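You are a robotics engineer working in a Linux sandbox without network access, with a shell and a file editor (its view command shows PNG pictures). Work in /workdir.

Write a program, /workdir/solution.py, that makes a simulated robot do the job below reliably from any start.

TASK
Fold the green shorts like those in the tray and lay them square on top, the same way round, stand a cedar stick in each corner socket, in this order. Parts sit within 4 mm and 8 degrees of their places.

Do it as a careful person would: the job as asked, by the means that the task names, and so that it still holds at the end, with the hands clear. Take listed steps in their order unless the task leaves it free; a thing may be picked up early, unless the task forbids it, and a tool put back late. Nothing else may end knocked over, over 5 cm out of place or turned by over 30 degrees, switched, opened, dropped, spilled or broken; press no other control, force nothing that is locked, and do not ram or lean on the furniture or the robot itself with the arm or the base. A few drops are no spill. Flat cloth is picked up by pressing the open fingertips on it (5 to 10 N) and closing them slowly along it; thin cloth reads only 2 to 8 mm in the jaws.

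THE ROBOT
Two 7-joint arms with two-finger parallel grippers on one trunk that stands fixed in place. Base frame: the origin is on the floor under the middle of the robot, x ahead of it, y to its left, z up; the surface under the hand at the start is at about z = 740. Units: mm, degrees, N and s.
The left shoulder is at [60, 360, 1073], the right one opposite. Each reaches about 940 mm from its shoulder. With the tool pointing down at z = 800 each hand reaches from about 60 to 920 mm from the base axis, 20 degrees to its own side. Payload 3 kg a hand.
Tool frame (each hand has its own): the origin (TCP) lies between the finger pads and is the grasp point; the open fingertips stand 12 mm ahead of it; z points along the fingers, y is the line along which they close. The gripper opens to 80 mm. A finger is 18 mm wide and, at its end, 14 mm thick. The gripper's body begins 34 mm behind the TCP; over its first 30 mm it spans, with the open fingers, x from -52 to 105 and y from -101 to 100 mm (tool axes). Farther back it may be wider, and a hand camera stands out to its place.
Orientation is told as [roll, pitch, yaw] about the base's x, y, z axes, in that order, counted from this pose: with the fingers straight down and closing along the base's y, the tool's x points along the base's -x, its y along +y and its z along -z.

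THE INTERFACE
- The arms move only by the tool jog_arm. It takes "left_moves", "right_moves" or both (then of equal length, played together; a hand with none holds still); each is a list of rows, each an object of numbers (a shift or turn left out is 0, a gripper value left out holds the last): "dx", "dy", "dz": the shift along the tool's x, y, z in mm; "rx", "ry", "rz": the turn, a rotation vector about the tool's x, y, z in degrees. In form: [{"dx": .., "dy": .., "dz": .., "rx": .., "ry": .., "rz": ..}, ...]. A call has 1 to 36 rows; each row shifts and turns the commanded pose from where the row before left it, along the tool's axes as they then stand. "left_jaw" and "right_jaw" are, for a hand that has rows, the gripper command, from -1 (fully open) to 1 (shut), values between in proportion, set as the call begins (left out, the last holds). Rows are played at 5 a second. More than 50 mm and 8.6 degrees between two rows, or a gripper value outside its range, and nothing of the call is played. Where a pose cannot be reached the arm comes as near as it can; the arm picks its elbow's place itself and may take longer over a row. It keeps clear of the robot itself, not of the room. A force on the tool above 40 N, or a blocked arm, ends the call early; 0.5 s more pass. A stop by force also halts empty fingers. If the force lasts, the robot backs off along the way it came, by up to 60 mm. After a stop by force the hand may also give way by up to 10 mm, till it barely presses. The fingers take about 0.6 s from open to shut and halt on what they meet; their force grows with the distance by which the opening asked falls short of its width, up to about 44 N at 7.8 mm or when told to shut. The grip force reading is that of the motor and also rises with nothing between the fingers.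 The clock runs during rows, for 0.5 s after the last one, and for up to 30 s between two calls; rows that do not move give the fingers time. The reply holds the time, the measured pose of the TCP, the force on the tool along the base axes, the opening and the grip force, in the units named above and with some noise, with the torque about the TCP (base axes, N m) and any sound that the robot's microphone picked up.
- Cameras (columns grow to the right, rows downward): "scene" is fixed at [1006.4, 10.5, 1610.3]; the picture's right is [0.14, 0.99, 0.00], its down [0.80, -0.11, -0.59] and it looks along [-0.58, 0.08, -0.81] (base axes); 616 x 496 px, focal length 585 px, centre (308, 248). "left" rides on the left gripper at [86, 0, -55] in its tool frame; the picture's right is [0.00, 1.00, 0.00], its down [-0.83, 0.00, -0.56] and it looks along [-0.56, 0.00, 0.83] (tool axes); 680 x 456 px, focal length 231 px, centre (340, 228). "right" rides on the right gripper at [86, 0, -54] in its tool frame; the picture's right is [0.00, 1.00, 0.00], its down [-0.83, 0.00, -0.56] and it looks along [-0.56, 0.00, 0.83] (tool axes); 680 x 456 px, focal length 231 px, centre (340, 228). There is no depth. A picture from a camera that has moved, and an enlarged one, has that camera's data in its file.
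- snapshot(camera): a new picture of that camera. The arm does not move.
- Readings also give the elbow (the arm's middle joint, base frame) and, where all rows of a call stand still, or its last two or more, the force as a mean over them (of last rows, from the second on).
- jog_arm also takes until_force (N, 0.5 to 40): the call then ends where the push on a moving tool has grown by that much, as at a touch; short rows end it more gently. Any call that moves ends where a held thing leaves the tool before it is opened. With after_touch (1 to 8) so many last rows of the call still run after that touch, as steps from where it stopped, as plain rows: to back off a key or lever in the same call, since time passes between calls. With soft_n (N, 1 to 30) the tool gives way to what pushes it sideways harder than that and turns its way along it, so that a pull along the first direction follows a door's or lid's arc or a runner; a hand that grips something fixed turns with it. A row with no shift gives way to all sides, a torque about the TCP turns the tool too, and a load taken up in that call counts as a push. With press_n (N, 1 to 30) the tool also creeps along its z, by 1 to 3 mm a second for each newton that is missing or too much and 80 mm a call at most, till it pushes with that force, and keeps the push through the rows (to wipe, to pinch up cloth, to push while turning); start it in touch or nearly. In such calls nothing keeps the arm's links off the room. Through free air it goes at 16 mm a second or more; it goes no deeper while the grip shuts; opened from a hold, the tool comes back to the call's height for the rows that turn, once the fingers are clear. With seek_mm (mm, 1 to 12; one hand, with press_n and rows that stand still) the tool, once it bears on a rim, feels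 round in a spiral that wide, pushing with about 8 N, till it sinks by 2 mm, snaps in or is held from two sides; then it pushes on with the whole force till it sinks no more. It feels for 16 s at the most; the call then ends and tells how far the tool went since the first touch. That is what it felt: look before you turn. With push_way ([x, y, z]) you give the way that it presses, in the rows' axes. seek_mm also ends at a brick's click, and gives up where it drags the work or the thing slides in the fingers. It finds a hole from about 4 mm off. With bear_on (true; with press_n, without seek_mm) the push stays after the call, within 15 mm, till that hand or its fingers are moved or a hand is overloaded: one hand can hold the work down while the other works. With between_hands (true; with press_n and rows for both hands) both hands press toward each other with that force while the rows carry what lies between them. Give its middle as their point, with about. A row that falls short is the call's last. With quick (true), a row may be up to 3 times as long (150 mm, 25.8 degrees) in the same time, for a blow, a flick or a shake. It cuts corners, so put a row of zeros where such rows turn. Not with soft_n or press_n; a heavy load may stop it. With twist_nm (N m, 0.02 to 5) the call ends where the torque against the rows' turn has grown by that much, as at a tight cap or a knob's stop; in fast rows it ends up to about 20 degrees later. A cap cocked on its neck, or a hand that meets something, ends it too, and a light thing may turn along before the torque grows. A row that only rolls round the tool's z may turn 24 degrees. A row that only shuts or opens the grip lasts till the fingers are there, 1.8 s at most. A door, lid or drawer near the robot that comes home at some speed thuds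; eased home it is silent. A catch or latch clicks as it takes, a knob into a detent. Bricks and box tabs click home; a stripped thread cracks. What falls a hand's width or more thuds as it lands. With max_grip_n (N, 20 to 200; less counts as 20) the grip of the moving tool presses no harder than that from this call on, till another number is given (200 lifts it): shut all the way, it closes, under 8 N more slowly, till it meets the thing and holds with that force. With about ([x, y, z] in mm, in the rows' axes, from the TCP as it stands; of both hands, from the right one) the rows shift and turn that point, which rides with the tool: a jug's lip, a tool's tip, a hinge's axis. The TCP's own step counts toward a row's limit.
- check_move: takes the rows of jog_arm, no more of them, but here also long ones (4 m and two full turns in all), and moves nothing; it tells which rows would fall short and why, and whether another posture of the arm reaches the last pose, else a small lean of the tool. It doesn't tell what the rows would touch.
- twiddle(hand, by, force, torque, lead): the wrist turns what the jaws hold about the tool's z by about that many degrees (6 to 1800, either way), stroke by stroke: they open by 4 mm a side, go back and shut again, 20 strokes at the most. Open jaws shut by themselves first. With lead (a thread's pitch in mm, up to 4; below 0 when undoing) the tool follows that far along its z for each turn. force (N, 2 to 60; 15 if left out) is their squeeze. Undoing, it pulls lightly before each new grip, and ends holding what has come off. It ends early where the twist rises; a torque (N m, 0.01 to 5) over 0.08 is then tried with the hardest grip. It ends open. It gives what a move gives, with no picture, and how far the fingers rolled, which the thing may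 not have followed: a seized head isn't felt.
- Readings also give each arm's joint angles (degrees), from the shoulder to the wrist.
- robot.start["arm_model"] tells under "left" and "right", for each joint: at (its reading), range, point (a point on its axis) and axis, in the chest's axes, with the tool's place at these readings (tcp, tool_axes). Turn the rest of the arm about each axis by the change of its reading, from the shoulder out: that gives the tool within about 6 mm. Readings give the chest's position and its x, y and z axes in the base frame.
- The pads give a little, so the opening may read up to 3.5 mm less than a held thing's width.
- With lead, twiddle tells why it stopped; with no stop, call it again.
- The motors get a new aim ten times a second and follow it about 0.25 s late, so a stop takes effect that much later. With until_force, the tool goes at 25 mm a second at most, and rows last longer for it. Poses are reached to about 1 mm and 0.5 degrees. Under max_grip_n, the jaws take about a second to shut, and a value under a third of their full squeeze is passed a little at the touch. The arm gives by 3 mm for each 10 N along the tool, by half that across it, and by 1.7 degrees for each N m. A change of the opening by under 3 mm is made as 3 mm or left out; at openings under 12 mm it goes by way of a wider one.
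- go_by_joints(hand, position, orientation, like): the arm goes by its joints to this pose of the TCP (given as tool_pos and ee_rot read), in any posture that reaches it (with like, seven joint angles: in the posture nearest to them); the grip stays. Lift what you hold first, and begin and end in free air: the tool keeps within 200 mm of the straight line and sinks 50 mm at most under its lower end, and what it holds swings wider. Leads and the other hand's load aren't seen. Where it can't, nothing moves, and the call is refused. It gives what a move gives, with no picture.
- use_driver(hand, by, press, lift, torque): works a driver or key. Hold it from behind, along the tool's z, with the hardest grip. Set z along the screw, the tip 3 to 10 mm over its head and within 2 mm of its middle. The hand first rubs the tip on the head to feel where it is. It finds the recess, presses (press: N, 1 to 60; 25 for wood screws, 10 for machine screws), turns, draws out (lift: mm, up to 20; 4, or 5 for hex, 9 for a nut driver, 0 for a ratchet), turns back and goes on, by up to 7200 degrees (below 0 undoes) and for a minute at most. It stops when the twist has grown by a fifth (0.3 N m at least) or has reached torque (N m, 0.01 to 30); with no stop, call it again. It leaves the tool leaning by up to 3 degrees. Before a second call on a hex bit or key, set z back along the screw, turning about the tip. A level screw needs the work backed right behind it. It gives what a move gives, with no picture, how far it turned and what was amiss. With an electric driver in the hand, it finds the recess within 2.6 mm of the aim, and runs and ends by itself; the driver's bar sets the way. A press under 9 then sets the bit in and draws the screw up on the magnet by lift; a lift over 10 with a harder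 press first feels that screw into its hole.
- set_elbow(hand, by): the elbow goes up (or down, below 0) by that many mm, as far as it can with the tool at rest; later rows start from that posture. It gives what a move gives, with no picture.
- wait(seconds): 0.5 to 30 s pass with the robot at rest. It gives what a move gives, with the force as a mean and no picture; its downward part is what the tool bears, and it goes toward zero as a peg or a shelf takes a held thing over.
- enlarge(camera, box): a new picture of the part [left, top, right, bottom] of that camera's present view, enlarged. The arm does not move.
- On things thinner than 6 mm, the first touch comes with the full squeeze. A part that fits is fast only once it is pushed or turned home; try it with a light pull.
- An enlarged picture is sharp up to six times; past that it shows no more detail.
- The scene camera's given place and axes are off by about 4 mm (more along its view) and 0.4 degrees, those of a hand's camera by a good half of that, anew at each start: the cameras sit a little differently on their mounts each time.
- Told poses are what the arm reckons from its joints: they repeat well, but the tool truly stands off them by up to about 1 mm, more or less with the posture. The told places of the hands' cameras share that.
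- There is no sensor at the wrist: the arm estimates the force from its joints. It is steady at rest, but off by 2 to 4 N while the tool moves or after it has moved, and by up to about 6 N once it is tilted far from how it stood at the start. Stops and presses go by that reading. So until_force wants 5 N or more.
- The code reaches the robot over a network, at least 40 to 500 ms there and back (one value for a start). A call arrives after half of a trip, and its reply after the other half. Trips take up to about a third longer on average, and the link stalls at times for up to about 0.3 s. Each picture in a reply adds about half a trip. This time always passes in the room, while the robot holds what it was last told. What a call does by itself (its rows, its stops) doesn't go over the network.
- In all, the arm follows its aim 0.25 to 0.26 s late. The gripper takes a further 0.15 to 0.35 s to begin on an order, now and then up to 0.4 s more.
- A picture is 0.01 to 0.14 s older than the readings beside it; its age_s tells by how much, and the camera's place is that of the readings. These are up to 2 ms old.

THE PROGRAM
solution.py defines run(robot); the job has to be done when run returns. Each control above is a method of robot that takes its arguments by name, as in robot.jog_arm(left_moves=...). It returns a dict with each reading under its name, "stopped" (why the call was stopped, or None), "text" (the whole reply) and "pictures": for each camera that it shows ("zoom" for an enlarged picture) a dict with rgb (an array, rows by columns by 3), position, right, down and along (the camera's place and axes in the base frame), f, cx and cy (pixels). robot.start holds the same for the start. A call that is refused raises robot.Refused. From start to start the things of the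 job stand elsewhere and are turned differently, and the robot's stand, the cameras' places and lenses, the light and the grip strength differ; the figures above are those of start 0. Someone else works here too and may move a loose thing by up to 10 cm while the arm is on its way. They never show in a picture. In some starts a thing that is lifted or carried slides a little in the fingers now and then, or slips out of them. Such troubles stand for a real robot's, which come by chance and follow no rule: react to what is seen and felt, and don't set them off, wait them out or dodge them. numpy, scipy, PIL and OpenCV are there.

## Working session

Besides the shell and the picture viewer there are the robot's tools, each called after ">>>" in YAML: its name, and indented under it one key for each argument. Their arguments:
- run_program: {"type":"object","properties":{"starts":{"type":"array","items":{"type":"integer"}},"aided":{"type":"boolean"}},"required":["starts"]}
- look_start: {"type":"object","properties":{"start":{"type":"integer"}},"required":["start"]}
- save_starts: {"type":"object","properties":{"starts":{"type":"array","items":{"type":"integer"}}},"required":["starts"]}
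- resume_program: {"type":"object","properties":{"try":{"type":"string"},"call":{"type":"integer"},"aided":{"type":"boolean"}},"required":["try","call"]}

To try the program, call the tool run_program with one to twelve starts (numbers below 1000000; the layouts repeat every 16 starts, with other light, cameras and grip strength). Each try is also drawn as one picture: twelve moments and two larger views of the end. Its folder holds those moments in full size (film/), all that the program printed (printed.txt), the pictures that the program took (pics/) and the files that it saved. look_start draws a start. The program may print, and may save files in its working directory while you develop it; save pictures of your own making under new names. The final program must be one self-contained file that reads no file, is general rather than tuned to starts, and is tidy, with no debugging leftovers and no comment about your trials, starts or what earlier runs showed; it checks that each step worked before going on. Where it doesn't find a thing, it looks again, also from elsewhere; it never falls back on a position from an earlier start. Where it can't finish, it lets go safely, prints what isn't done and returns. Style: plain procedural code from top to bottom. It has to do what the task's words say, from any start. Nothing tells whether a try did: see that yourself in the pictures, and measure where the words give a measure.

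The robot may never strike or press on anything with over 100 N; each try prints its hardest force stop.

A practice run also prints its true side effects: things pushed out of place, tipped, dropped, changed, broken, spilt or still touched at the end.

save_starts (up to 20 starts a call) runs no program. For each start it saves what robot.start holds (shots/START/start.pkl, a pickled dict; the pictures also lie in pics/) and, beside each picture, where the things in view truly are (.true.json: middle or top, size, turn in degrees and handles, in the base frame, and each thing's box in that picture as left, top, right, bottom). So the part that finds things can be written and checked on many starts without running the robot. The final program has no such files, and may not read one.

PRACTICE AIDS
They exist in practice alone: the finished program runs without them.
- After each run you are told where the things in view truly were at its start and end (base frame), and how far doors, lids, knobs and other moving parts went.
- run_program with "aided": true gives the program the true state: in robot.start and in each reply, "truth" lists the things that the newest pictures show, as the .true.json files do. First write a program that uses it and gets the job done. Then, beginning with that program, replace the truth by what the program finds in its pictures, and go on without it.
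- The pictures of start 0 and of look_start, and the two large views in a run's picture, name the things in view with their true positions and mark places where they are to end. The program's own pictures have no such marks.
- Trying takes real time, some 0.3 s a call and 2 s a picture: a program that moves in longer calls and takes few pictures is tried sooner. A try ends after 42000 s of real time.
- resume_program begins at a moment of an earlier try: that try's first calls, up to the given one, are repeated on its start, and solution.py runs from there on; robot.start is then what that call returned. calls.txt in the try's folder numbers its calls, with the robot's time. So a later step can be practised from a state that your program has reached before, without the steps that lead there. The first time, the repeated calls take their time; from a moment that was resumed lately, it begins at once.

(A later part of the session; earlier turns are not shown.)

```bash
cd /workdir && cat dev/core_cloth.py
```

```text
# ---------------------------------------------------------------- handling cloth

def holds_cloth(*hands):
    return all(1 < opening(hand) < 25 for hand in hands)


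def pinch(poses, width):
    """Presses the open fingertips on the cloth, closes them and lifts a little. A hand that misses tries again, wider."""
    approach = {hand: [clear_of_things(hand), raised(p, 90)] for hand, p in poses.items()}
    need(travel(approach, **{hand + '_jaw': jaw(width) for hand in poses}), 'a hand cannot get to the cloth')
    for wider, force in ((0, 7), (16, 9), (32, 10)):
        widths = dict.fromkeys(poses, min(width + wider, 80))
        if wider:
            grip(widths)
        move({hand: [p] for hand, p in poses.items()}, ease=3)
        grip(widths, rows=4, press_n=force)
        grip(dict.fromkeys(poses, 0), rows=5, press_n=force, max_grip_n=100)
        [state['robot'].snapshot(camera=hand) for hand in poses if PICS]  #dev
        move({hand: [raised(pose_of(hand), 30)] for hand in poses}, step=25)
        poses = {hand: p for hand, p in poses.items() if not holds_cloth(hand)}
        if not poses:
            return
        print('missed', sys._getframe(1).f_code.co_name, *poses)  #dev
    raise RuntimeError('the cloth is not caught')


def find_shorts(hand, xy, height, meanwhile=None):
    """Looks for the shorts from over this place, then from elsewhere. Gives the places they cover and the picture."""
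    for place in (xy, xy + [-40, 220 * SIDE[hand]], xy + [-40, -330 * SIDE[hand]]):
        picture = view(hand, place, height, meanwhile)
        points = cloth_in(picture, place)
        if len(points) > 1000:
            return points, picture
    raise RuntimeError('the shorts are not to be seen')


def easy_yaw(hand, xy, yaw):
    middle = bearing(hand, xy) - SIDE[hand] * 5
    return middle + wrap(yaw - middle, 180)


def at_tip(hand, points, way, depth):
    """The pose that pinches the outline's farthest tip along `way` from its two sides."""
    tip, inward = tip_of(points, way)
    return reaching(hand, pose(tip + depth * inward, TABLE + 17, easy_yaw(hand, tip, heading(inward))), 24)


def side_by_side(x, y, z, span, yaws, most=80, lean=0):
    return {hand: reaching(hand, pose((x, y + SIDE[hand] * span / 2), z, yaws[hand], (lean, 0)), most) for hand in HANDS}


def span_of_hands():
    return np.linalg.norm(pose_of('left')[:3] - pose_of('right')[:3])


def carry_cloth(*pairs, **options):
    need(move_both(*pairs, **options) and holds_cloth(*HANDS), 'the cloth slipped from a hand')


def tighten(most):
    """Parts the hands till the cloth between them is taut, or they are this far apart. Gives their distance."""
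    more = (most - span_of_hands()) / 2
    if more > 2:
        move_both({hand: pose_of(hand) + [0, SIDE[hand] * more, 0, 0, 0, 0] for hand in HANDS}, step=5, ease=1, until_force=6)
    need(holds_cloth(*HANDS), 'the cloth slipped from a hand')
    log('span', span_of_hands())  #dev
    return span_of_hands()


def trail(start, way, marks, yaw):
    """Poses of the left hand at these distances along `way` and heights over the table."""
    return [reaching('left', pose(start + way * distance, TABLE + height, yaw), 50) for distance, height in marks]


def put_cloth_down(edge):
    """Lays whatever the hands hold on the free part of the table, and takes them away."""
    holders = [hand for hand in HANDS if holds_cloth(hand)][:1]
    for hand in HANDS:
        if hand not in holders:
            grip({hand: 60})
            travel(to_rest(hand))
    for hand in holders:
        yaw = np.clip(pose_of(hand)[3], -70, 70) * (hand == 'left') + 60 * (hand == 'right')
        above = reaching(hand, raised(pose_of(hand), max(TABLE + 500 - pose_of(hand)[2], 0)))
        move({hand: [above] + [reaching(hand, pose((max(edge + 190, 600), 190), TABLE + height, yaw)) for height in (560, 110)]}, ease=3)
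        grip({hand: 60})
        travel(to_rest(hand))


# ---------------------------------------------------------------- spreading the shorts
# Hung by one point, the shorts trail a corner of a hem lowest; hung by that, the other leg's.

def pick_up_shorts(tray):
    """The left hand takes the shorts wherever they lie, and holds them high."""
    points, _ = find_shorts('left', np.array([620.0, 230.0]), 520, to_rest('right'))
    on_table = points[(np.abs(points - tray[:2]) > TRAY_HALF + 35).any(axis=1)]
    if len(on_table) > 2000:
        middle = on_table.mean(axis=0)
        tail = on_table[np.argmax(np.linalg.norm(on_table - middle, axis=1))] - middle
        place = on_table[np.argmin(np.linalg.norm(on_table - middle - 0.42 * tail, axis=1))]
        p = reaching('left', pose(place, TABLE + 32, easy_yaw('left', place, heading(tail))), 20)
        need(travel({'left': [raised(p, 100)]}, left_jaw=jaw(60)), 'a hand cannot get to the cloth')
        move({'left': [p]})
        grip({'left': 0}, max_grip_n=100)
        move({'left': [raised(p, 40)]})
        if not holds_cloth('left'):
            pinch({'left': raised(p, -13)}, 60)
    else:
        middle = tray[:2] + [-30, 70]
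        pinch({'left': reaching('left', pose(middle, PILE_TOP + 36, -45), 20)}, 60)
    need(move({'left': [reaching('left', pose(middle, TABLE + 440, 0))]}), 'the cloth slipped from a hand')


def take_first_corner(start):
    """Trails the hanging shorts over the table, lets go, and takes the tip that trailed last."""
    way = unit(78)
    path = trail(start, way, [(0, 650), (50, 560), (540, 120), (620, 80)], 0)
    need(move({'left': path[:1]}, ease=4, rest=2) and move({'left': path[1:]}, step=40, ease=3), 'the cloth slipped from a hand')
    grip({'left': 60})
    points, _ = find_shorts('left', start + way * 280, 450)
    pinch({'left': at_tip('left', points, -way, 22)}, 60)


def take_second_corner(start):
    """The left hand hangs the shorts by their corner and trails their lower end, whose tip the right hand takes."""
    way, p = unit(65), pose_of('left')
    path = trail(start, way, [(0, 705), (35, 645), (130, 615), (380, 435)], -110)
    lifting = trail(p[:2], way, [(100, 310)], p[3]) + trail(p[:2], way, [(100, 660)], -110)
    need(move({'left': lifting + path[:1]}, ease=5, rest=2) and move({'left': path[1:]}, step=40, ease=3), 'the cloth slipped from a hand')
    points = cloth_in(view('right', start + way * 100, 330), start + way * 100)
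    need(len(points) > 1000 and holds_cloth('left'), 'the lower end of the shorts is not to be seen')
    pinch({'right': at_tip('right', points, -way, 20)}, 56)


def lay_by_corners(near):
    """Stretches the shorts between the hands and lays them down away from the robot, their lower edge at x = near."""
    def hands(x, z):
        return side_by_side(x, CLOTH_LINE, TABLE + z, span, {'left': -90, 'right': 90})

    span, far = min(span_of_hands(), 530) - 10, 845
    carry_cloth({hand: raised(pose_of(hand), 150 if pose_of(hand)[2] < TABLE + 160 else 20) for hand in HANDS},
                hands(near + 40, 550), ease=4, rest=1)
    span = min(tighten(605) - 40, 550)
    carry_cloth(hands(near - 15, 495), ease=3, rest=3)
    carry_cloth(hands(near + 25, 420), hands(near + 110, 380), hands(far, 460 + near - far), step=35, ease=3)
    grip(dict.fromkeys(HANDS, 70))


def spread_shorts(tray, edge):
    """Gets the shorts lying open with their waistband toward the robot. Gives the places they cover."""
    start, near = np.array([max(edge + 125, 490), 75]), max(edge + 55, 455)
    pick_up_shorts(tray)
    take_first_corner(start)
    take_second_corner(start)
    for regrips_left in (2, 1, 0):
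        lay_by_corners(near)
        points, picture = find_shorts('left', np.array([near + 130, CLOTH_LINE]), 520, to_rest('right'))
        left, right = tip_of(points, unit(152))[0], tip_of(points, unit(208))[0]
        log('waist', np.linalg.norm(left - right), len(points) * 4)  #dev
        need(area_of(points) > 112000, 'the shorts lie bunched')
        if 230 < np.linalg.norm(left - right) < 410 and band_between(picture, left, right):
            return points
        need(regrips_left, 'the waistband is not found')
        nearer = 'right' if tip_of(points, unit(180))[0][1] < CLOTH_LINE + 30 else 'left'
        print('regrip', nearer)  #dev
        pinch({hand: at_tip(hand, points, unit(180 if hand == nearer else 75 * SIDE[hand]), 20) for hand in HANDS}, 56)


def open_legs(points, edge):
    """Peels the shorts up by the waist till the legs' inner flaps fall open, and lays them back. Gives the places held."""
    def hands(x, z, most, lean):
        return side_by_side(x, CLOTH_LINE, TABLE + z, span, {'left': -45, 'right': 45}, most, lean)

    corners = {hand: at_tip(hand, points, unit(180 - 28 * SIDE[hand]), 19) for hand in HANDS}
    for hand in HANDS:
        corners[hand][3] = -45 * SIDE[hand]
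    pinch(corners, 54)
    span, start, end = span_of_hands() - 6, pose_of('left')[0], max(edge - 45, 390)
    height = 385
    height = [385, 345][LANE % 2]  #dev
    top = min(start + height + 10, 835)
    carry_cloth(hands(start + 110, 160, 30, 10), hands(top, height, 80, 15), step=40, ease=3, rest=3)
    if span < 320:
        span = tighten(335) - 6
    carry_cloth(hands(top - 25, min(top - end - 10, height - 20), 80, 15), hands(end + 60, 90, 10, 10), hands(end, 24, 0, 4), step=35, ease=3)
    held = {hand: pose_of(hand)[:2] for hand in HANDS}
    grip(dict.fromkeys(HANDS, 60))
    return held


# ---------------------------------------------------------------- folding the shorts

def take_side_seams(waist):
    """Each hand pinches a side seam where the fold across is to run."""
    points, _ = find_shorts('left', (waist['left'] + waist['right']) / 2 + [220, 0], 540, to_rest('right'))
    log('area', area_of(points))  #dev
    seams = {}
    for hand in HANDS:
        ring = points[(np.abs(np.linalg.norm(points - waist[hand], axis=1) - FOLD_DEPTH) < 2) & (points[:, 0] > waist[hand][0])]
        need(len(ring), 'the shorts do not lie flat')
        seam = ring[np.argmax(SIDE[hand] * ring[:, 1])]
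        seams[hand] = reaching(hand, pose(seam - [0, 15 * SIDE[hand]], TABLE + 17, 90 - (hand == 'left') * 2), 16)
    log('seams', seams['left'][:2], seams['right'][:2])  #dev
    pinch(seams, 40)


def lay_folded_across(pile):
    """Hangs the shorts from their side seams and lays them down doubled, the right half on the pile. Gives the places held."""
    def hands(x, z, most=60, y=pile[1] + 168, drop=30):
        pair = side_by_side(x, y, TABLE + z, span, {'left': 88, 'right': 90}, most, 10)
        return {'left': raised(pair['left'], -drop), 'right': pair['right']}

    fold, span = pile[0] - 133, span_of_hands() - 6
    carry_cloth({hand: raised(pose_of(hand), 145) for hand in HANDS}, hands(pose_of('left')[0], 330, y=CLOTH_LINE - 40, drop=0),
                hands(fold + 200, 390, drop=0), ease=4, rest=1)
    span = tighten(540) - 6
    need(span > 470, 'the side seams are not caught')
    carry_cloth(hands(fold + 375, 355), ease=3, rest=3)
    carry_cloth(hands(fold + 335, 315), hands(fold + 255, 280), hands(fold + 150, 195, 10), hands(fold + 55, 108, 0), hands(fold, 59, 0),
                step=30, ease=3)
    held = {hand: pose_of(hand)[:2] for hand in HANDS}
    grip(dict.fromkeys(HANDS, 40))
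    travel({'left': [clear_of_things('left'), pose((580, 480), TABLE + 240, 60)], 'right': [raised(pose_of('right'), 90)]})
    return held


def fold_along(held):
    """Turns the left half over onto the right: the right hand leads with the hem, the left follows with the fold."""
    middle = (held['left'] + held['right']) / 2
    picture = view('right', middle + [130, 20], 480)
    left_hem = tip_of(cloth_in(picture, middle + [130, 0]), unit(55))[0]
    right_hem = tip_of(cloth_in(picture, middle + [130, 0], z=PILE_TOP + 7), unit(-60))[0]
    log('hems', left_hem - held['left'], right_hem - held['right'])  #dev
    need(np.linalg.norm(left_hem - held['left'] - [175, 40]) < 60, 'the left leg does not lie flat')
    move({'right': [pose(middle + [180, 60], TABLE + 220, 190)]})
    pinch({'right': reaching('right', pose(left_hem + 17 * unit(225), TABLE + 17, 205), 26)}, 46)
    need(move({'right': [pose(held['left'] + 172 * unit(-36), TABLE + 55, 144, (6, 8))]}, step=30, ease=3), 'the cloth slipped from a hand')
    pinch({'left': pose(held['left'] + [3, -4], TABLE + 17, 88, (0, -12))}, 36)
    pairs = []
    for x, y, z, hem_way, hem_rise, yaw in ((25, 205, 110, -42, 10, 80), (75, 125, 200, -50, 0, 50), (100, 20, 235, -55, -15, 20),
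                                            (95, -90, 210, -54, -40, -10), (75, -175, 120, -45, 0, -30)):
        xy = middle + [x, y]
        pairs.append({'left': pose(xy, TABLE + z, min(yaw, bearing('left', xy) + 105), 10 * unit(hem_way) + [0, -25]),
                      'right': pose(xy + 165 * unit(hem_way), TABLE + z + hem_rise, hem_way + 180, [0, 5] - 8 * unit(hem_way))})
    last = pairs[-1]
    last['right'][:3] = [*(right_hem + 15 * unit(135)), PILE_TOP + 28]
    apart = last['left'][:3] - last['right'][:3]
    last['left'][:3] = last['right'][:3] + apart * 168 / np.linalg.norm(apart)
    carry_cloth(*pairs, step=30, ease=3)
    move({'right': [raised(last['right'], -9)]})
    grip({'right': 36})
    move({'right': [raised(pose_of('right'), 90), pose((640, -580), TABLE + 260, 120)]})
    closing = [pose(held['right'] + [55, 45], PILE_TOP + 82, -45, (10, -15)), pose(held['right'] + [25, 0], PILE_TOP + 47, -85, (12, -12)),
               pose(held['right'], PILE_TOP + 25, -90, (12, -12))]
    need(move({'left': closing}, step=20, ease=3), 'the cloth slipped from a hand')
    grip({'left': 36})
    travel({'left': [raised(pose_of('left'), 100), REST['left']]})


def smooth(pile):
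    """Strokes the top layer toward its open edge, which turns back a corner that lies folded over."""
    for x, y in ((-105, -150), (-40, -140), (30, -110), (105, -70)):
        start, end = (pose(pile + [x, y + lead], PILE_TOP + 32, 90) for lead in (130, 0))
        move({'right': [raised(start, 60), start, end, raised(end, 60)]}, step=30, right_jaw=jaw(20))


def inspect(pile):
    look_from_above('right', pile, 460)
    picture = close_up('right', [*pile, PILE_TOP + 12], 230)
    H = np.array(G()['own_corners']); print('rel', (H - [*pile, 778]).astype(int).tolist(), (np.array(G()['neck']) - [*pile, 778]).astype(int).tolist(), G()['top_z'])  #dev
    return picture


def fold_shorts(tray, pile, edge):
    for attempt in range(2):
        try:
            points = spread_shorts(tray, edge)
            if DIRECT:  #dev
                take_side_seams({h: tip_of(points, unit(180 - 28 * SIDE[h]))[0] + [9, -5 * SIDE[h]] for h in HANDS})  #dev
            else:  #dev
                take_side_seams(open_legs(points, edge))
            fold_along(lay_folded_across(pile))
            inspect(pile)
            smooth(pile)
            inspect(pile)
            return True
        except RuntimeError as trouble:
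            print('Starting the fold again:', trouble, state['robot'].t)
            put_cloth_down(edge)
            if state['robot'].t > 260: return False  #dev
    return False


def run(robot):
    state.update(robot=robot, reply=robot.start, yaw={'left': -70.0, 'right': 70.0})
    begin(robot)  #dev
    try:
        home, edge = survey()
        row = np.array([[max(edge + 60, 525) + 70 * place, min(home[1], WORK_PLACE[1]) - 222] for place in (3, 2, 1, 0)])
        clear_sticks_away(home, edge, row)
        tray, picture = bring_tray(home, WORK_PLACE)
        outline = pile_in(picture, tray[:2], 260)
        pile = (outline.min(axis=0) + outline.max(axis=0)) / 2
        log('pile', pile, np.ptp(outline, axis=0), true('folded blue shorts')[0]['centre'])  #dev
        folded = fold_shorts(tray, pile, edge)
        tray, empty = fill_sockets(tray, edge, row)
        bring_tray(tray, home, by_sticks=not empty)
        print('empty', empty)
    except RuntimeError as trouble:
        print('Not done:', trouble)
    travel({**to_rest('left'), **to_rest('right')})
```

```bash
cd /workdir && cat dev/core_see.py dev/core_things.py dev/hook.py dev/build.py
```

```text
def overhead(picture, z, centre, radius, cell=CELL):
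    """The picture redrawn as a map of level z: its colours, where it has any, and each cell's x and y."""
    span = np.arange(-radius, radius + cell / 2, cell)
    places = np.stack(np.meshgrid(centre[0] + span, centre[1] + span, indexing='ij'), axis=-1)
    points = np.dstack([places, np.full(places.shape[:2], z)])
    pixels = project(picture, points).astype(np.float32)
    height, width = picture['rgb'].shape[:2]
    seen = ((points - picture['position']) @ picture['along'] > 1) & (pixels > 1).all(-1) & (pixels < [width - 2, height - 2]).all(-1)
    colours = cv2.remap(cv2.GaussianBlur(picture['rgb'], (0, 0), 1.0), pixels - 0.5, None, cv2.INTER_LINEAR)
    return colours * seen[..., None], seen, places


def tints(colours):
    """How far green stands above red, and above blue, as logarithms."""
    level = np.log(colours.astype(np.float32) + 4)
    return level[..., 1] - level[..., 0], level[..., 1] - level[..., 2]


def green(colours):
    over_red, over_blue = tints(colours)
    return (over_red > 0.06) & (over_blue > 0.16)


def largest(mask):
    labels, count = ndimage.label(ndimage.binary_opening(mask, np.ones((3, 3))))
    if count == 0:
        return labels > 0
    return ndimage.binary_fill_holes(labels == 1 + np.argmax(np.bincount(labels.ravel())[1:]))


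def cloth_in(picture, centre, radius=600.0, z=TABLE + 8):
    """The places that the green shorts cover."""
    colours, seen, places = overhead(picture, z, centre, radius)
    return places[largest(green(colours) & seen)]


def area_of(points):
    return len(points) * CELL ** 2


def tip_of(points, way):
    """The outline's farthest tip along `way`, and the direction from it into the cloth."""
    along = points @ way
    tip = points[along > along.max() - 4].mean(axis=0)
    tip = tip + way * (along.max() - tip @ way)
    inward = points[np.linalg.norm(points - tip, axis=1) < 55].mean(axis=0) - tip
    return tip, inward / np.linalg.norm(inward)


def band_between(picture, left, right, z=TABLE + 8):
    """Whether the waistband's seam runs along the cloth's near edge between these two corners."""
    width = np.linalg.norm(left - right)
    across = (left - right) / width
    places = right + np.arange(10, width - 10, 2.0)[:, None, None] * across + np.arange(-50.0, 130.0)[:, None] * [across[1], -across[0]]
    pixels = project(picture, np.dstack([places, np.full(places.shape[:2], z)])).astype(np.float32)
    colours = cv2.remap(picture['rgb'], pixels - 0.5, None, cv2.INTER_CUBIC)
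    edge = ndimage.median_filter(np.argmax(green(cv2.GaussianBlur(colours, (0, 0), 1.5)), axis=1), 9)
    inward = np.minimum(edge[:, None] + np.arange(70), colours.shape[1] - 1)
    light = ndimage.gaussian_filter(np.take_along_axis(np.log(colours.mean(axis=-1) + 4), inward, 1), (4, 1))
    groove = np.minimum(light[:, 24:41], light[:, 34:51]) - light[:, 29:46]
    return np.percentile(groove.max(axis=1), 35) > 0.045

# ---------------------------------------------------------------- finding the tray, the sticks and the table
# The tray's place is (x, y, yaw). A stick is (middle, axes), with its length along the third axis.

def turned(points, degrees):
    c, s = unit(degrees)
    return np.asarray(points, float) @ [[c, s], [-s, c]]


def in_tray(tray, points):
    return tray[:2] + turned(points, tray[2])


def fit_rims(picture, holes, guess, leeway, swing):
    """The place near `guess` where light rims best surround these dark holes (middle, half size), and how well."""
    sides = [(np.asarray(middle) + half * (way + share * way[::-1]), way) for middle, half in holes
             for way in unit(np.arange(0, 360, 90)).T.round() for share in np.linspace(-0.8, 0.8, 6 + int(max(half) / 12))]
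    edges, outward = np.array(sides).transpose(1, 0, 2)
    radius, cell = np.abs(edges).max() * 1.4 + leeway + 5, 0.5
    colours, _, places = overhead(picture, RIM, guess, radius, cell)
    light = np.log(colours.mean(axis=-1) + 4)

    def contrast(shifts, yaw, gap):
        marks = guess[:2] + shifts[:, None, None] + turned([edges + gap * outward, edges - gap * outward], yaw)
        values = ndimage.map_coordinates(light, np.moveaxis(marks - places[0, 0], -1, 0) / cell, order=1)
        return np.tanh((values[:, 0] - values[:, 1]) / 0.35).mean(axis=-1)

    span = np.linspace(-leeway, leeway, 29)
    shifts = np.stack(np.meshgrid(span, span), axis=-1).reshape(-1, 2)
    yaws = guess[2] + np.arange(-swing, swing + 0.5)
    scores = np.array([contrast(shifts, yaw, 2.5) for yaw in yaws])
    row, column = np.unravel_index(np.argmax(scores), scores.shape)
    coarse = np.array([*shifts[column], yaws[row]])
    best = minimize(lambda v: -contrast(v[None, :2], v[2], 1.2)[0], coarse, method='Nelder-Mead',
                    options={'initial_simplex': coarse + np.vstack([np.zeros(3), np.diag([1.0, 1.0, 0.4])])}).x
    return best + [*guess[:2], 0], scores.max()


def tray_in(picture, guess):
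    holes = [((0, 0), TRAY_HALF - WALL)] + [(socket, SOCKET_HALF) for socket in SOCKETS]
    tray, score = fit_rims(picture, holes, guess, 40, 20)
    return tray if score > 0.35 else None


def pile_in(picture, centre, radius):
    """The places that the top pair in the tray covers."""
    colours, seen, places = overhead(picture, PILE_TOP, centre, radius)
    over_red, over_blue = tints(colours)
    return places[largest((over_red > 0.03) & (over_blue < -0.07) & seen)]


def cedar_patches(picture, shaded=False):
    """The pixels of each patch of cedar in the picture. In the hand's shade it is darker and redder."""
    colours = cv2.GaussianBlur(picture['rgb'], (0, 0), 1.0)
    over_red, over_blue = tints(colours)
    mask = (over_red < -0.34) & (over_blue + over_red < 0.08) & (colours[..., 0] > 30)
    if shaded:
        mask = ndimage.gaussian_filter(over_red, 2) < -0.44
    labels, count = ndimage.label(ndimage.binary_opening(mask, np.ones((3, 3))))
    return [np.argwhere(labels == label)[:, ::-1] + 0.5 for label in range(1, count + 1)]


def sticks_in(picture):
    """Roughly where sticks are on the table, as far as this picture shows them."""
    places = []
    for patch in cedar_patches(picture):
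        place = on_level(picture, patch.mean(axis=0), TABLE + STICK[2] / 2)
        distance = (place - picture['position']) @ picture['along']
        if distance > 0 and len(patch) * (distance / picture['f']) ** 2 > 250 and (np.abs(place[:2] - [580, 0]) < [420, 680]).all():
            places.append(place[:2])
    return places


def fit_stick(picture, patch, stick, hinges, leeway):
    """Moves the stick (by about `leeway` in height) and turns it about these axes till its outline is the patch's."""
    ways = unit(np.arange(0, 360, 10))
    outline = (patch @ ways).max(axis=0)
    scale = (stick[0] - picture['position']) @ picture['along'] / picture['f']

    def moved(v):
        return stick[0] + v[1:4], Rotation.from_rotvec(v[4:] @ hinges, degrees=True).as_matrix() @ stick[1]

    def misfit(v):
        middle, axes = moved(v)
        gaps = (project(picture, middle + STICK_CORNERS @ axes.T) @ ways).max(axis=0) - outline - COLOUR_BLUR - v[0]
        return np.r_[gaps * scale, 2 * v[0], 2 * v[3] / leeway]

    best = least_squares(misfit, np.zeros(4 + len(hinges)), loss='soft_l1', f_scale=1.5)
    return moved(best.x), np.sqrt(np.mean(best.fun ** 2))


def patch_at(picture, point, shaded=False):
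    """The patch of cedar nearest to the point in the picture, or None."""
    least = 200 * (picture['f'] / np.linalg.norm(point - picture['position'])) ** 2
    patches = [patch for patch in cedar_patches(picture, shaded) if len(patch) > least]
    return min(patches, key=lambda patch: np.linalg.norm(patch.mean(axis=0) - project(picture, point)), default=None)


def stick_at(picture, xy):
    """The stick nearest to the place, standing, lying or leaning, or None."""
    patch = patch_at(picture, np.array([*xy, TABLE + STICK[2] / 2]))
    if patch is None:
        return None
    fits = [fit_stick(picture, patch, (on_level(picture, patch.mean(axis=0), TABLE + height / 2),
                                       Rotation.from_euler('yz', [tilt, yaw], degrees=True).as_matrix()), np.eye(3)[2:], 1)
            for tilt, height in ((0, STICK[2]), (90, STICK[0])) for yaw in range(0, 90 + tilt, 45)]
    stick, misfit = min(fits, key=lambda fit: fit[1])
    if misfit > 1.5:
        stick, misfit = min((fit_stick(picture, patch, start, np.eye(3), 60) for start, _ in fits), key=lambda fit: fit[1])
    return stick if misfit < 4 else None


def seated(picture, tray, socket):
    """Whether a stick stands right down in this socket, in a picture taken from over the tray's middle."""
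    top = np.array([*in_tray(tray, socket), SEATED_TOP])
    patch = patch_at(picture, top)
    if patch is None:
        return False
    outward = turned(on_level(picture, patch, SEATED_TOP)[:, :2] - top[:2], -tray[2]) * np.sign(socket)
    return (np.abs(outward.max(axis=0) - 12) < 6).all()


def table_edge(picture, tray):
    """The x of the first long straight edge in front of the tray, or None."""
    colours, seen, places = overhead(picture, TABLE, tray[:2] + [-200, 250], 380)
    light = np.log(colours + 4.0)
    steps = np.where(seen[4:] & seen[:-4], np.abs(light[4:] - light[:-4]).max(axis=-1), 0)
    edges = places[:-4, 0, 0][np.median(steps, axis=1) > 0.07]
    return max(edges[edges < tray[0] - TRAY_HALF[0] - 30], default=None)

# ======== dev hook ========
import pickle, sys
class Spy:
    def __init__(s, robot):
        s.r = robot; s.start = robot.start; s.Refused = robot.Refused; s.n = 0; s.log = open('log.txt', 'w'); s.truth = robot.start.get('truth'); s.t = 0; s.tag = ''
    def note(s, *a):
        s.log.write('# ' + ' '.join(str(np.round(x, 1).tolist()) if isinstance(x, (np.ndarray, float, np.floating)) else str(x) for x in a) + '\n'); s.log.flush()
    def __getattr__(s, name):
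        def call(**kw):
            try: r = getattr(s.r, name)(**kw)
            except s.Refused as e:
                s.note('REFUSED', name, str(e)[:200]); raise
            s.n += 1
            f = sys._getframe(1); names = []
            while f and f.f_code.co_name != 'run': names.append(f.f_code.co_name); f = f.f_back
            skip = ('jog', 'move', 'move_both', 'grip', 'travel', 'view', 'close_up', 'look_from_above', 'find_shorts', 'carry_cloth', '<listcomp>', 'call')
            names = [n for n in names if n not in skip] + ['run', 'run']
            s.tag = names[0] if names[0] != 'pinch' else 'pinch_' + names[1]
            s.t = r.get('clock', s.t)
            opts = {k: (round(v, 2) if isinstance(v, float) else v) for k, v in kw.items() if not k.endswith('_moves') and not isinstance(v, list)}
            line = f'{s.n} t={s.t} {name} <{s.tag}> {opts}'
            for h in HANDS:
                if h + '_moves' in kw or kw.get('hand') == h:
                    if h + '_tool_pos' in r:
                        line += f" | {h[0].upper()}[{len(kw.get(h + '_moves', []))}] {r[h + '_tool_pos']} {r[h + '_ee_rot']} F{r[h + '_contact_force']} w{r[h + '_grip_width']} q{[int(q) for q in r[h + '_joint angles']]}"
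            if r.get('stopped'): line += ' STOP ' + r['stopped'][:80]
            for l in r['text'].split('\n'):
                if 'short' in l or 'sound' in l or 'heard' in l or 'left the' in l or 'slid' in l: line += ' !! ' + l[:150]
            if r.get('pictures'):
                s.truth = r.get('truth')
                for c, p in r['pictures'].items():
                    q = dict(p); q['rgb'] = cv2.imencode('.png', p['rgb'])[1]; q['truth'] = s.truth; q['tag'] = s.tag; q['hands'] = {h: pose_of(h) for h in HANDS}
                    pickle.dump(q, open(f'p{s.n:03d}.pkl', 'wb'))
                line += ' tag=' + s.tag
                for t in s.truth or []:
                    if 'own_corners' in t: line += f" TRUE H{[[int(v) for v in c] for c in t['own_corners'][:2]]} W{[[int(v) for v in c] for c in t['own_corners'][2:]]} N{[int(v) for v in t['neck']]} top{t['top_z']} open{t['lies_open']}"
            s.log.write(line + '\n'); s.log.flush()
            return r
        return call
def begin(robot):
    spy = Spy(robot)
    state['robot'] = spy
    global LANE, DIRECT
    LANE = LANES.get(robot.start['left_tool_pos'][0], 0); DIRECT = LANE in (0, 1, 2, 3)
    return spy
PICS = False
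def true(name):
    return [t for t in state['robot'].truth or [] if t['name'] == name]
def log(*a):
    state['robot'].note(*a)
def tag(t):
    state['robot'].tag = t
def G():
    return true('green shorts')[0]
# usage: build.py start start ... (dev build, lane index by start) | build.py final
import sys,pickle
parts=[open('/workdir/dev/'+f).read() for f in ('core_motion.py','core_see.py','core_things.py','core_sticks.py','core_cloth.py')]
src='\n'.join(parts)
if sys.argv[1]=='final':
    src=''.join(l for l in src.splitlines(True) if not l.rstrip().endswith('#dev'))
else:
    lanes={pickle.load(open(f'/workdir/shots/{k}/start.pkl','rb'))['left_tool_pos'][0]:i for i,k in enumerate(sys.argv[1:]) if k!='-'}
    src+=open('/workdir/dev/hook.py').read()+f'\nLANES={lanes}\n'
open('/workdir/solution.py','w').write(src)
```

```bash
cd /workdir && cat dev/core_sticks.py
```

```text
# ---------------------------------------------------------------- the tray

def find_tray(guess):
    """Looks at the tray from above. Gives its place and the picture."""
    for aside in ([0, 0], [-70, 60], [-40, -90]):
        look_from_above('right', guess[:2] + aside, 470)
        picture = close_up('right', [*guess[:2], RIM], 290)
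        tray = tray_in(picture, guess)
        if tray is not None:
            log('tray', tray, [t['centre'] for t in true('storage tray')])  #dev
            return tray, picture
    raise RuntimeError('the tray is not to be seen')


def survey():
    """Finds the tray by the pile in it, and the table's near edge."""
    for lookout in LOOKOUTS:
        picture = view('right', lookout, 560, to_rest('left'))
        pile = pile_in(picture, lookout, 600)
        if len(pile) < 5000:
            continue
        tray = tray_in(picture, np.array([*(pile.min(axis=0) + pile.max(axis=0)) / 2, 0.0]))
        edge = None if tray is None else table_edge(picture, tray)
        if edge is not None:
            log('edge', edge - tray[0])  #dev
            return find_tray(tray)[0], edge
    raise RuntimeError('the tray or the edge of the table is not to be seen')


def slide_tray(tray, goal, by_sticks):
    """Slides the tray with both hands, by its near wall or by the sticks in its near sockets."""
    def holds(place):
        if by_sticks:
            return {hand: pose(in_tray(place, socket), SEATED_TOP - 9, place[2]) for hand, socket in zip(HANDS, SOCKETS[2:])}
        return {hand: pose(in_tray(place, [WALL / 2 - TRAY_HALF[0], 20 + 95 * SIDE[hand]]), RIM - 2, place[2] - 90 * SIDE[hand])
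                for hand in HANDS}

    first, last = holds(tray), holds(goal)
    for hand in HANDS if by_sticks else ():
        first[hand][4:] = last[hand][4:] = reaching(hand, last[hand], 16, unit(0))[4:]
    width, thickness = (48, STICK[0]) if by_sticks else (36, WALL)
    above = {hand: [clear_of_things(hand), raised(first[hand], 80)] for hand in HANDS}
    if travel(above, left_jaw=jaw(width), right_jaw=jaw(width)) and move_both(first, step=30, ease=3):
        grip(dict.fromkeys(HANDS, 0))
        if all(abs(opening(hand) - thickness) < 4 for hand in HANDS):
            move_both(last, step=20, ease=3, rest=1)
        grip(dict.fromkeys(HANDS, width))
    move_both({hand: raised(pose_of(hand), 110) for hand in HANDS})
    travel(to_rest('left'))


def bring_tray(tray, goal, by_sticks=False):
    """Gets the tray to the goal. Gives its place and a picture of it there."""
    for _ in range(3):
        slide_tray(tray, goal, by_sticks)
        tray, picture = find_tray(np.array([*pose_of('right')[:2] + ([179, 154] if by_sticks else [197, 75]), goal[2]]))
        if np.linalg.norm(tray[:2] - goal[:2]) < 8 and abs(tray[2] - goal[2]) < 2:
            return tray, picture
    raise RuntimeError('the tray does not slide to its place')


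# ---------------------------------------------------------------- the sticks
# The right hand holds a stick STICK_HOLD above its foot, tilted as its reach asks.

def holds_stick():
    return abs(opening('right') - STICK[0]) < 3.5


def look_at_stick(xy, others, yaw=None):
    """The stick near this place (or None), and where the other sticks are."""
    look_from_above('right', xy, 230, yaw)
    picture = close_up('right', [*xy, TABLE + 40], 120)
    stick = stick_at(picture, xy)
    if stick is None:
        return None, others
    log('stick', stick[0], heading(stick[1][:, 0]), stick[1][2, 2], [(t['centre'], t['yaw']) for t in true('cedar stick') if np.linalg.norm(t['centre'] - stick[0]) < 40])  #dev
    others = [other for other in others if np.linalg.norm(other - xy) > 80] + sticks_in(picture)
    return stick, [other for other in others if np.linalg.norm(other - stick[0][:2]) > 22]


def stands_on_table(stick):
    return abs(stick[1][2, 2]) > 0.98 and stick[0][2] < TABLE + 45


def stick_grasps(stick, others, tilts):
    """Ways to take the stick by its upper end: the pose, its tilt, the tilt that holds the stick upright, and its risk."""
    middle, axes = stick
    for across in np.vstack([axes.T[:2], -axes.T[:2]]):
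        yaw = wrap(heading(across) - 135) + 45
        up = max(axes[:, 2], -axes[:, 2], key=lambda end: end[2] + 0.3 * end[:2] @ unit(yaw))
        slope = heading([up[2], up[:2] @ unit(yaw)])
        point = np.maximum(middle + (STICK_HOLD - STICK[2] / 2) * up, [-np.inf, -np.inf, TABLE + 18])
        for tilt in tilts:
            low_parts = [(0, 34), (0, -34)] + [(62, y) for y in range(-100, 101, 25) if tilt > 20]
            room = min((np.linalg.norm(point[:2] + turned(low_parts, yaw) - other, axis=1).min() for other in others), default=99)
            risk = 4 * max(34 - room, 0) + 300 * abs(across[2]) + 20 * max(abs(tilt - slope) - 53, 0) + 0.5 * tilt
            yield tilted(point, yaw, tilt), tilt, np.clip(tilt - slope, -38, 38), risk


def carrying_path(corners, yaws, tilts):
    """Poses from corner to corner. After the first leg the tool turns and tilts evenly from its first values to its last."""
    corners = np.array(corners)
    marks = np.r_[0.0, np.cumsum(np.linalg.norm(np.diff(corners, axis=0), axis=1) + 1e-3)]
    stops = np.union1d(marks[1:], np.linspace(marks[1], marks[-1], 14))
    return [tilted([np.interp(stop, marks, column) for column in corners.T], np.interp(stop, marks[[1, -1]], yaws),
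                   np.interp(stop, marks[[1, -1]], tilts)) for stop in stops]


def carry_stick(stick, others, route, lift, tilts, yaws):
    """Takes the stick in the easiest way and carries it along the route, its foot `lift` over the table."""
    plans = []
    for grasp, tilt, upright, risk in stick_grasps(stick, others, tilts):
        corners = [grasp[:3]] + [[*xy, TABLE + STICK_HOLD + lift] for xy in [grasp[:2], *route]]
        for yaw in yaws:
            path = carrying_path(corners, [grasp[3], yaw], [tilt, upright])
            effort = max(strain('right', p) for p in [grasp, *path]) + 0.04 * (abs(yaw - grasp[3]) + abs(grasp[3] - pose_of('right')[3]))
            plans.append((risk + effort, grasp, path))
    _, grasp, path = min(plans, key=lambda plan: plan[0])
    log('plan', _, grasp, path[-1])  #dev
    if travel({'right': [raised(grasp, 70)]}, right_jaw=jaw(52)) and move({'right': [grasp]}, step=30):
        grip({'right': 0}, max_grip_n=200)
        if holds_stick() and move({'right': path}, step=40, ease=3) and holds_stick():
            return True
    if holds_stick():
        move({'right': [raised(pose_of('right'), -lift)]}, step=10, until_force=8)
    release_stick()
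    return False


def release_stick():
    grip({'right': 46})
    move({'right': [raised(pose_of('right'), 75)]}, step=30)


def free_way(corners, others, tray):
    points = np.vstack([np.linspace(a, b, 40) for a, b in zip(corners, corners[1:])])
    off_tray = (np.abs(turned(points - tray[:2], -tray[2])) > TRAY_HALF + 20).any(axis=1).all()
    return off_tray and all(np.linalg.norm(points - other, axis=1).min() > 40 for other in others)


def park_stick(xy, sticks, tray, edge, row):
    """Stands the stick at the farthest free place of the row, keeping it just over the table where the way is free."""
    stick, others = look_at_stick(xy, sticks)
    if stick is None:
        return
    spot = max(row, key=lambda place: min([np.linalg.norm(place - other) for other in others] + [45]))
    start = stick[0][:2]
    routes = [[spot], [(edge + 60, start[1]), (edge + 60, spot[1]), spot]]
    routes = [route for route in routes if stands_on_table(stick) and free_way([start, *route], others, tray)]
    route, lift, yaws = (routes[0], 7, (-90, 90)) if routes else ([spot], 100, (90,))
    if carry_stick(stick, others, route, lift, (14, 26, 38), yaws):
        move({'right': [raised(pose_of('right'), 0.5 - lift)]}, step=20, ease=3)
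        release_stick()


def in_row(xy, row):
    return np.linalg.norm(row - xy, axis=1).min() < 22


def clear_sticks_away(tray, edge, row):
    """Lines the sticks up beside the tray, out of the way of the tray and the cloth."""
    misses = 0
    for _ in range(12):
        sticks = sticks_in(view('right', LOOKOUTS[misses % len(LOOKOUTS)], 560))
        loose = [xy for xy in sticks if not in_row(xy, row)]
        if loose:
            park_stick(min(loose, key=lambda xy: xy[1] + 0.7 * xy[0]), sticks, tray, edge, row)
        elif len(sticks) == len(SOCKETS) or misses == len(LOOKOUTS) - 1:
            return
        else:
            misses += 1
    raise RuntimeError('the sticks cannot be cleared away')


def aim_at_socket(tray, socket):
    """From a picture of the held stick beside the socket: the pose that has its foot upright on the socket's mouth."""
    p = pose_of('right')
    expected = p[:3] - [0, 0, STICK_HOLD - STICK[2] / 2]
    mouth = np.array([*in_tray(tray, socket), RIM])
    picture = close_up('right', (expected + mouth) / 2, 62)
    hole, score = fit_rims(picture, [((0, 0), SOCKET_HALF)], np.array([*mouth[:2], tray[2]]), 9, 0)
    patch = patch_at(picture, expected)
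    if patch is None or score < 0.3:
        log('no socket', score)  #dev
        return None
    square = Rotation.from_euler('z', p[3], degrees=True).as_matrix()
    (middle, axes), _ = fit_stick(picture, patch, (expected, square), square.T[1:2], 2)
    pitch = heading([axes[2, 2], axes[:2, 2] @ unit(p[3])])
    log('aim', hole, score, middle - expected, pitch, _, [t['centre'] for t in true('storage tray')], expected, [t['centre'] for t in true('cedar stick') if np.linalg.norm(t['centre'] - middle) < 20])  #dev
    aim = p + [0, 0, 0, 0, *(pitch * unit(p[3]) * (abs(pitch) > 2.5))]
    foot = tool_axes(aim) @ tool_axes(p).T @ (middle - axes[:, 2] * STICK[2] / 2 - p[:3])
    aim[:3] = [*hole[:2], RIM] - foot
    return aim


def socket_stick(xy, sticks, tray, socket):
    """Takes a stick from the row, low along the tray's end to the socket, and stands it in there."""
    stick, others = look_at_stick(xy, sticks, 90)
    if stick is None:
        return True
    if not stands_on_table(stick):
        return False
    end = np.sign(socket[0])
    route = [(tray[0] + 125 * end, stick[0][1]), in_tray(tray, [socket[0], SOCKETS[1, 1]]), in_tray(tray, socket * [1, 0.7])]
    if not carry_stick(stick, others, route, RIM - TABLE + 9, (14,), (180 + tray[2],)):
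        return True
    beside = pose_of('right')
    for _ in range(3):
        aim = aim_at_socket(tray, socket)
        if aim is None or not holds_stick():
            break
        move({'right': [raised(aim, 9), raised(aim, 4)]}, step=15, ease=3, rest=1)
        move({'right': [raised(aim, -24)]}, step=4, ease=1, until_force=6)
        if pose_of('right')[2] > aim[2] - 15:
            grip({'right': 0}, rows=3, press_n=9, seek_mm=5, push_way=(tool_axes(aim).T @ [0, 0, -1]).tolist())
            log(state['reply']['text'][-400:].replace('\n', ' | '))  #dev
        if pose_of('right')[2] < aim[2] - 12:
            release_stick()
            return True
        move({'right': [raised(aim, 9), beside]}, step=15, rest=1)
    move({'right': [raised(pose_of('right'), -45)]}, step=5, ease=1, until_force=6)
    release_stick()
    return True


def fill_sockets(tray, edge, row):
    """Stands a stick in each socket. Gives the tray's place, and how many sockets stay empty."""
    for attempts_left in range(12, -1, -1):
        tray, picture = find_tray(tray)
        empty = [socket for socket in SOCKETS if not seated(picture, tray, socket)]
        if not empty or not attempts_left:
            break
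        filled = [in_tray(tray, socket) for socket in SOCKETS if seated(picture, tray, socket)]
        for lookout in [None, *LOOKOUTS]:
            sticks = sticks_in(picture if lookout is None else view('right', lookout, 560))
            free = [xy for xy in sticks if all(np.linalg.norm(xy - place) > 35 for place in filled)]
            if free:
                break
        else:
            break
        xy = max(free, key=lambda xy: 1000 * in_row(xy, row) + np.sign(empty[0][0]) * xy[0])
        if not (in_row(xy, row) and socket_stick(xy, sticks, tray, empty[0])):
            park_stick(xy, sticks, tray, edge, row)
    return tray, len(empty)
```

```bash
cd /workdir && ls runs | tail -15; cat tmp/aim3.py; cat tmp/data.py; cat dev/sheet.py
```

```text
014_start7
014_start8
014_start9
015_start0
015_start10
015_start11
015_start12
015_start15
015_start2
015_start3
015_start4
015_start6
015_start7
015_start8
015_start9
import sys,re; sys.path.insert(0,'/workdir/tmp'); import data; from data import *
DZ={10:1.1,11:3.4,12:-2.8,15:3.8,2:-1.1,3:4.9,7:-2.3,9:-3.9,8:3.6,4:0.8,6:-2.8,0:0}
def cp(picture,shaded):
    r,b=tints(cv2.GaussianBlur(picture['rgb'],(0,0),2.0)); mask=(r<-float(sys.argv[3]))&(r+b<0.2)
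    labels,count=ndimage.label(ndimage.binary_opening(mask,np.ones((15,15)))); return [np.argwhere(labels==l)[:,::-1]+.5 for l in range(1,count+1)]
src=open('/workdir/dev/core_things.py').read(); a=src.index('def fit_stick'); exec(src[a:src.index('def patch_at')].replace('2 * v[0]',sys.argv[1]+' * v[0]').replace('return moved(best.x), np.sqrt(np.mean(best.fun ** 2))','return moved(best.x), best.x[0]'),data.__dict__); fit_stick=data.fit_stick
data.cedar_patches=cp; data.COLOUR_BLUR=2.5; items=[]
for d in sorted(glob.glob('runs/015_*')):
    out=[]; L=open(d+'/log.txt').read().split('\n'); dz=DZ[int(d[14:])]
    for q in pics(d,'aim_at_socket')[:4]:
        q['position']=q['position']-np.array([0,0,dz])
        p=q['hands']['right']; ex=p[:3]-[0,0,20]; sq=Rotation.from_euler('z',p[3],degrees=True).as_matrix(); pa=patch_at(q,ex,True)
        (m,ax),mis=fit_stick(q,pa,(ex,sq),sq.T[1:2],float(sys.argv[2])); pitch=heading([ax[2,2],ax[:2,2]@unit(p[3])])
        so=p[:2]+[0,46*np.sign(p[1]+235)]
        hole,sc=fit_rims(q,[((0,0),SOCKET_HALF)],np.array([*so,p[3]-180]),10,0)
        aim=hole[:2]-(m-31*ax[:,2]-p[:3])[:2]
        n=int(q['name'].split()[1]); i=[i for i,l in enumerate(L) if l.startswith(f'{n} t')][0]; r=[l for l in L[i:i+8] if 'release_stick' in l]
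        fin=np.array(eval(re.search(r'R\[\d+\] (\[.*?\])',r[0])[1]))[:2] if r else aim*np.nan
        out.append(f"dz{(m-ex)[2]:.1f} p{pitch:.0f} m{mis:.1f} e{(aim-fin).round(1).tolist()}".replace(', ',','))
        if mis>4:
            im=q['rgb'].copy(); mm=np.zeros(im.shape[:2],np.uint8); ij=pa.astype(int); mm[ij[:,1],ij[:,0]]=1; cv2.drawContours(im,cv2.findContours(mm,0,2)[0],-1,(0,255,255),2); items.append((im,q['name']))
    print(d[14:],' | '.join(out))
if items: sheet('tmp/a.png',6,300,items[:12])
import sys,glob,json,os,time; sys.path.insert(0,'/workdir/dev'); from sheet import *
exec(open('/workdir/dev/core_motion.py').read()+open('/workdir/dev/core_see.py').read()+open('/workdir/dev/core_things.py').read())
def starts(cams=('right','left','scene')):
    for d in sorted(glob.glob('/workdir/shots/*'),key=lambda d:int(d.split('/')[-1])):
        if not os.path.exists(d+'/start.pkl'): continue
        s=pickle.load(open(d+'/start.pkl','rb'))
        for c in cams:
            p=dict(s['pictures'][c]); p['truth']=json.load(open(f'{d}/pics/000_{c}.true.json'))['things']; p['name']=d.split('/')[-1]+c; yield p
def T(p,n): return [t for t in p['truth'] or [] if t['name']==n]
# usage: sheet.py out cols width tag[,tag] rundirs...   (tags may carry :index)
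import sys,glob,pickle,cv2,numpy as np
def load(f):
    q=pickle.load(open(f,'rb')); q['rgb']=cv2.imdecode(q['rgb'],1); return q
def pics(d,tag):
    out=[]
    for f in sorted(glob.glob(d+'/p[0-9]*.pkl')):
        q=pickle.load(open(f,'rb'))
        if q['tag']==tag or tag=='*':
            q['rgb']=cv2.imdecode(q['rgb'],1); q['name']=d.split('start')[-1].strip('/')+' '+f[-7:-4]+' '+q['tag']; out.append(q)
    return out
def sheet(out,cols,w,items,gamma=0.8):
    ims=[]; h=int(w*items[0][0].shape[0]/items[0][0].shape[1])
    for im,name in items:
        s=min(w/im.shape[1],h/im.shape[0]); im=cv2.resize(im,None,fx=s,fy=s,interpolation=cv2.INTER_AREA if s<1 else cv2.INTER_CUBIC)
        c=np.zeros((h,w,3),np.uint8); im=im[:h,:w]; c[:im.shape[0],:im.shape[1]]=(255*(im[...,::-1]/255.)**gamma).astype(np.uint8)
        cv2.putText(c,name,(3,13),0,0.45,(0,0,0),3); cv2.putText(c,name,(3,13),0,0.45,(0,255,255),1); ims.append(c)
    while len(ims)%cols: ims.append(np.zeros_like(ims[0]))
    cv2.imwrite(out,np.vstack([np.hstack(ims[i:i+cols]) for i in range(0,len(ims),cols)]))
if __name__=='__main__':
    items=[]
    for d in sys.argv[5:]:
        for t in sys.argv[4].split(','):
            ps=pics(d,t.split(':')[0])
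            if ':' in t:
                i=int(t.split(':')[1]); ps=[ps[i]] if -len(ps)<=i<len(ps) else [dict(rgb=np.zeros((456,680,3),np.uint8),name='-')]
            items+=[(p['rgb'],p['name']) for p in ps]
    sheet(sys.argv[1],int(sys.argv[2]),int(sys.argv[3]),items)
```

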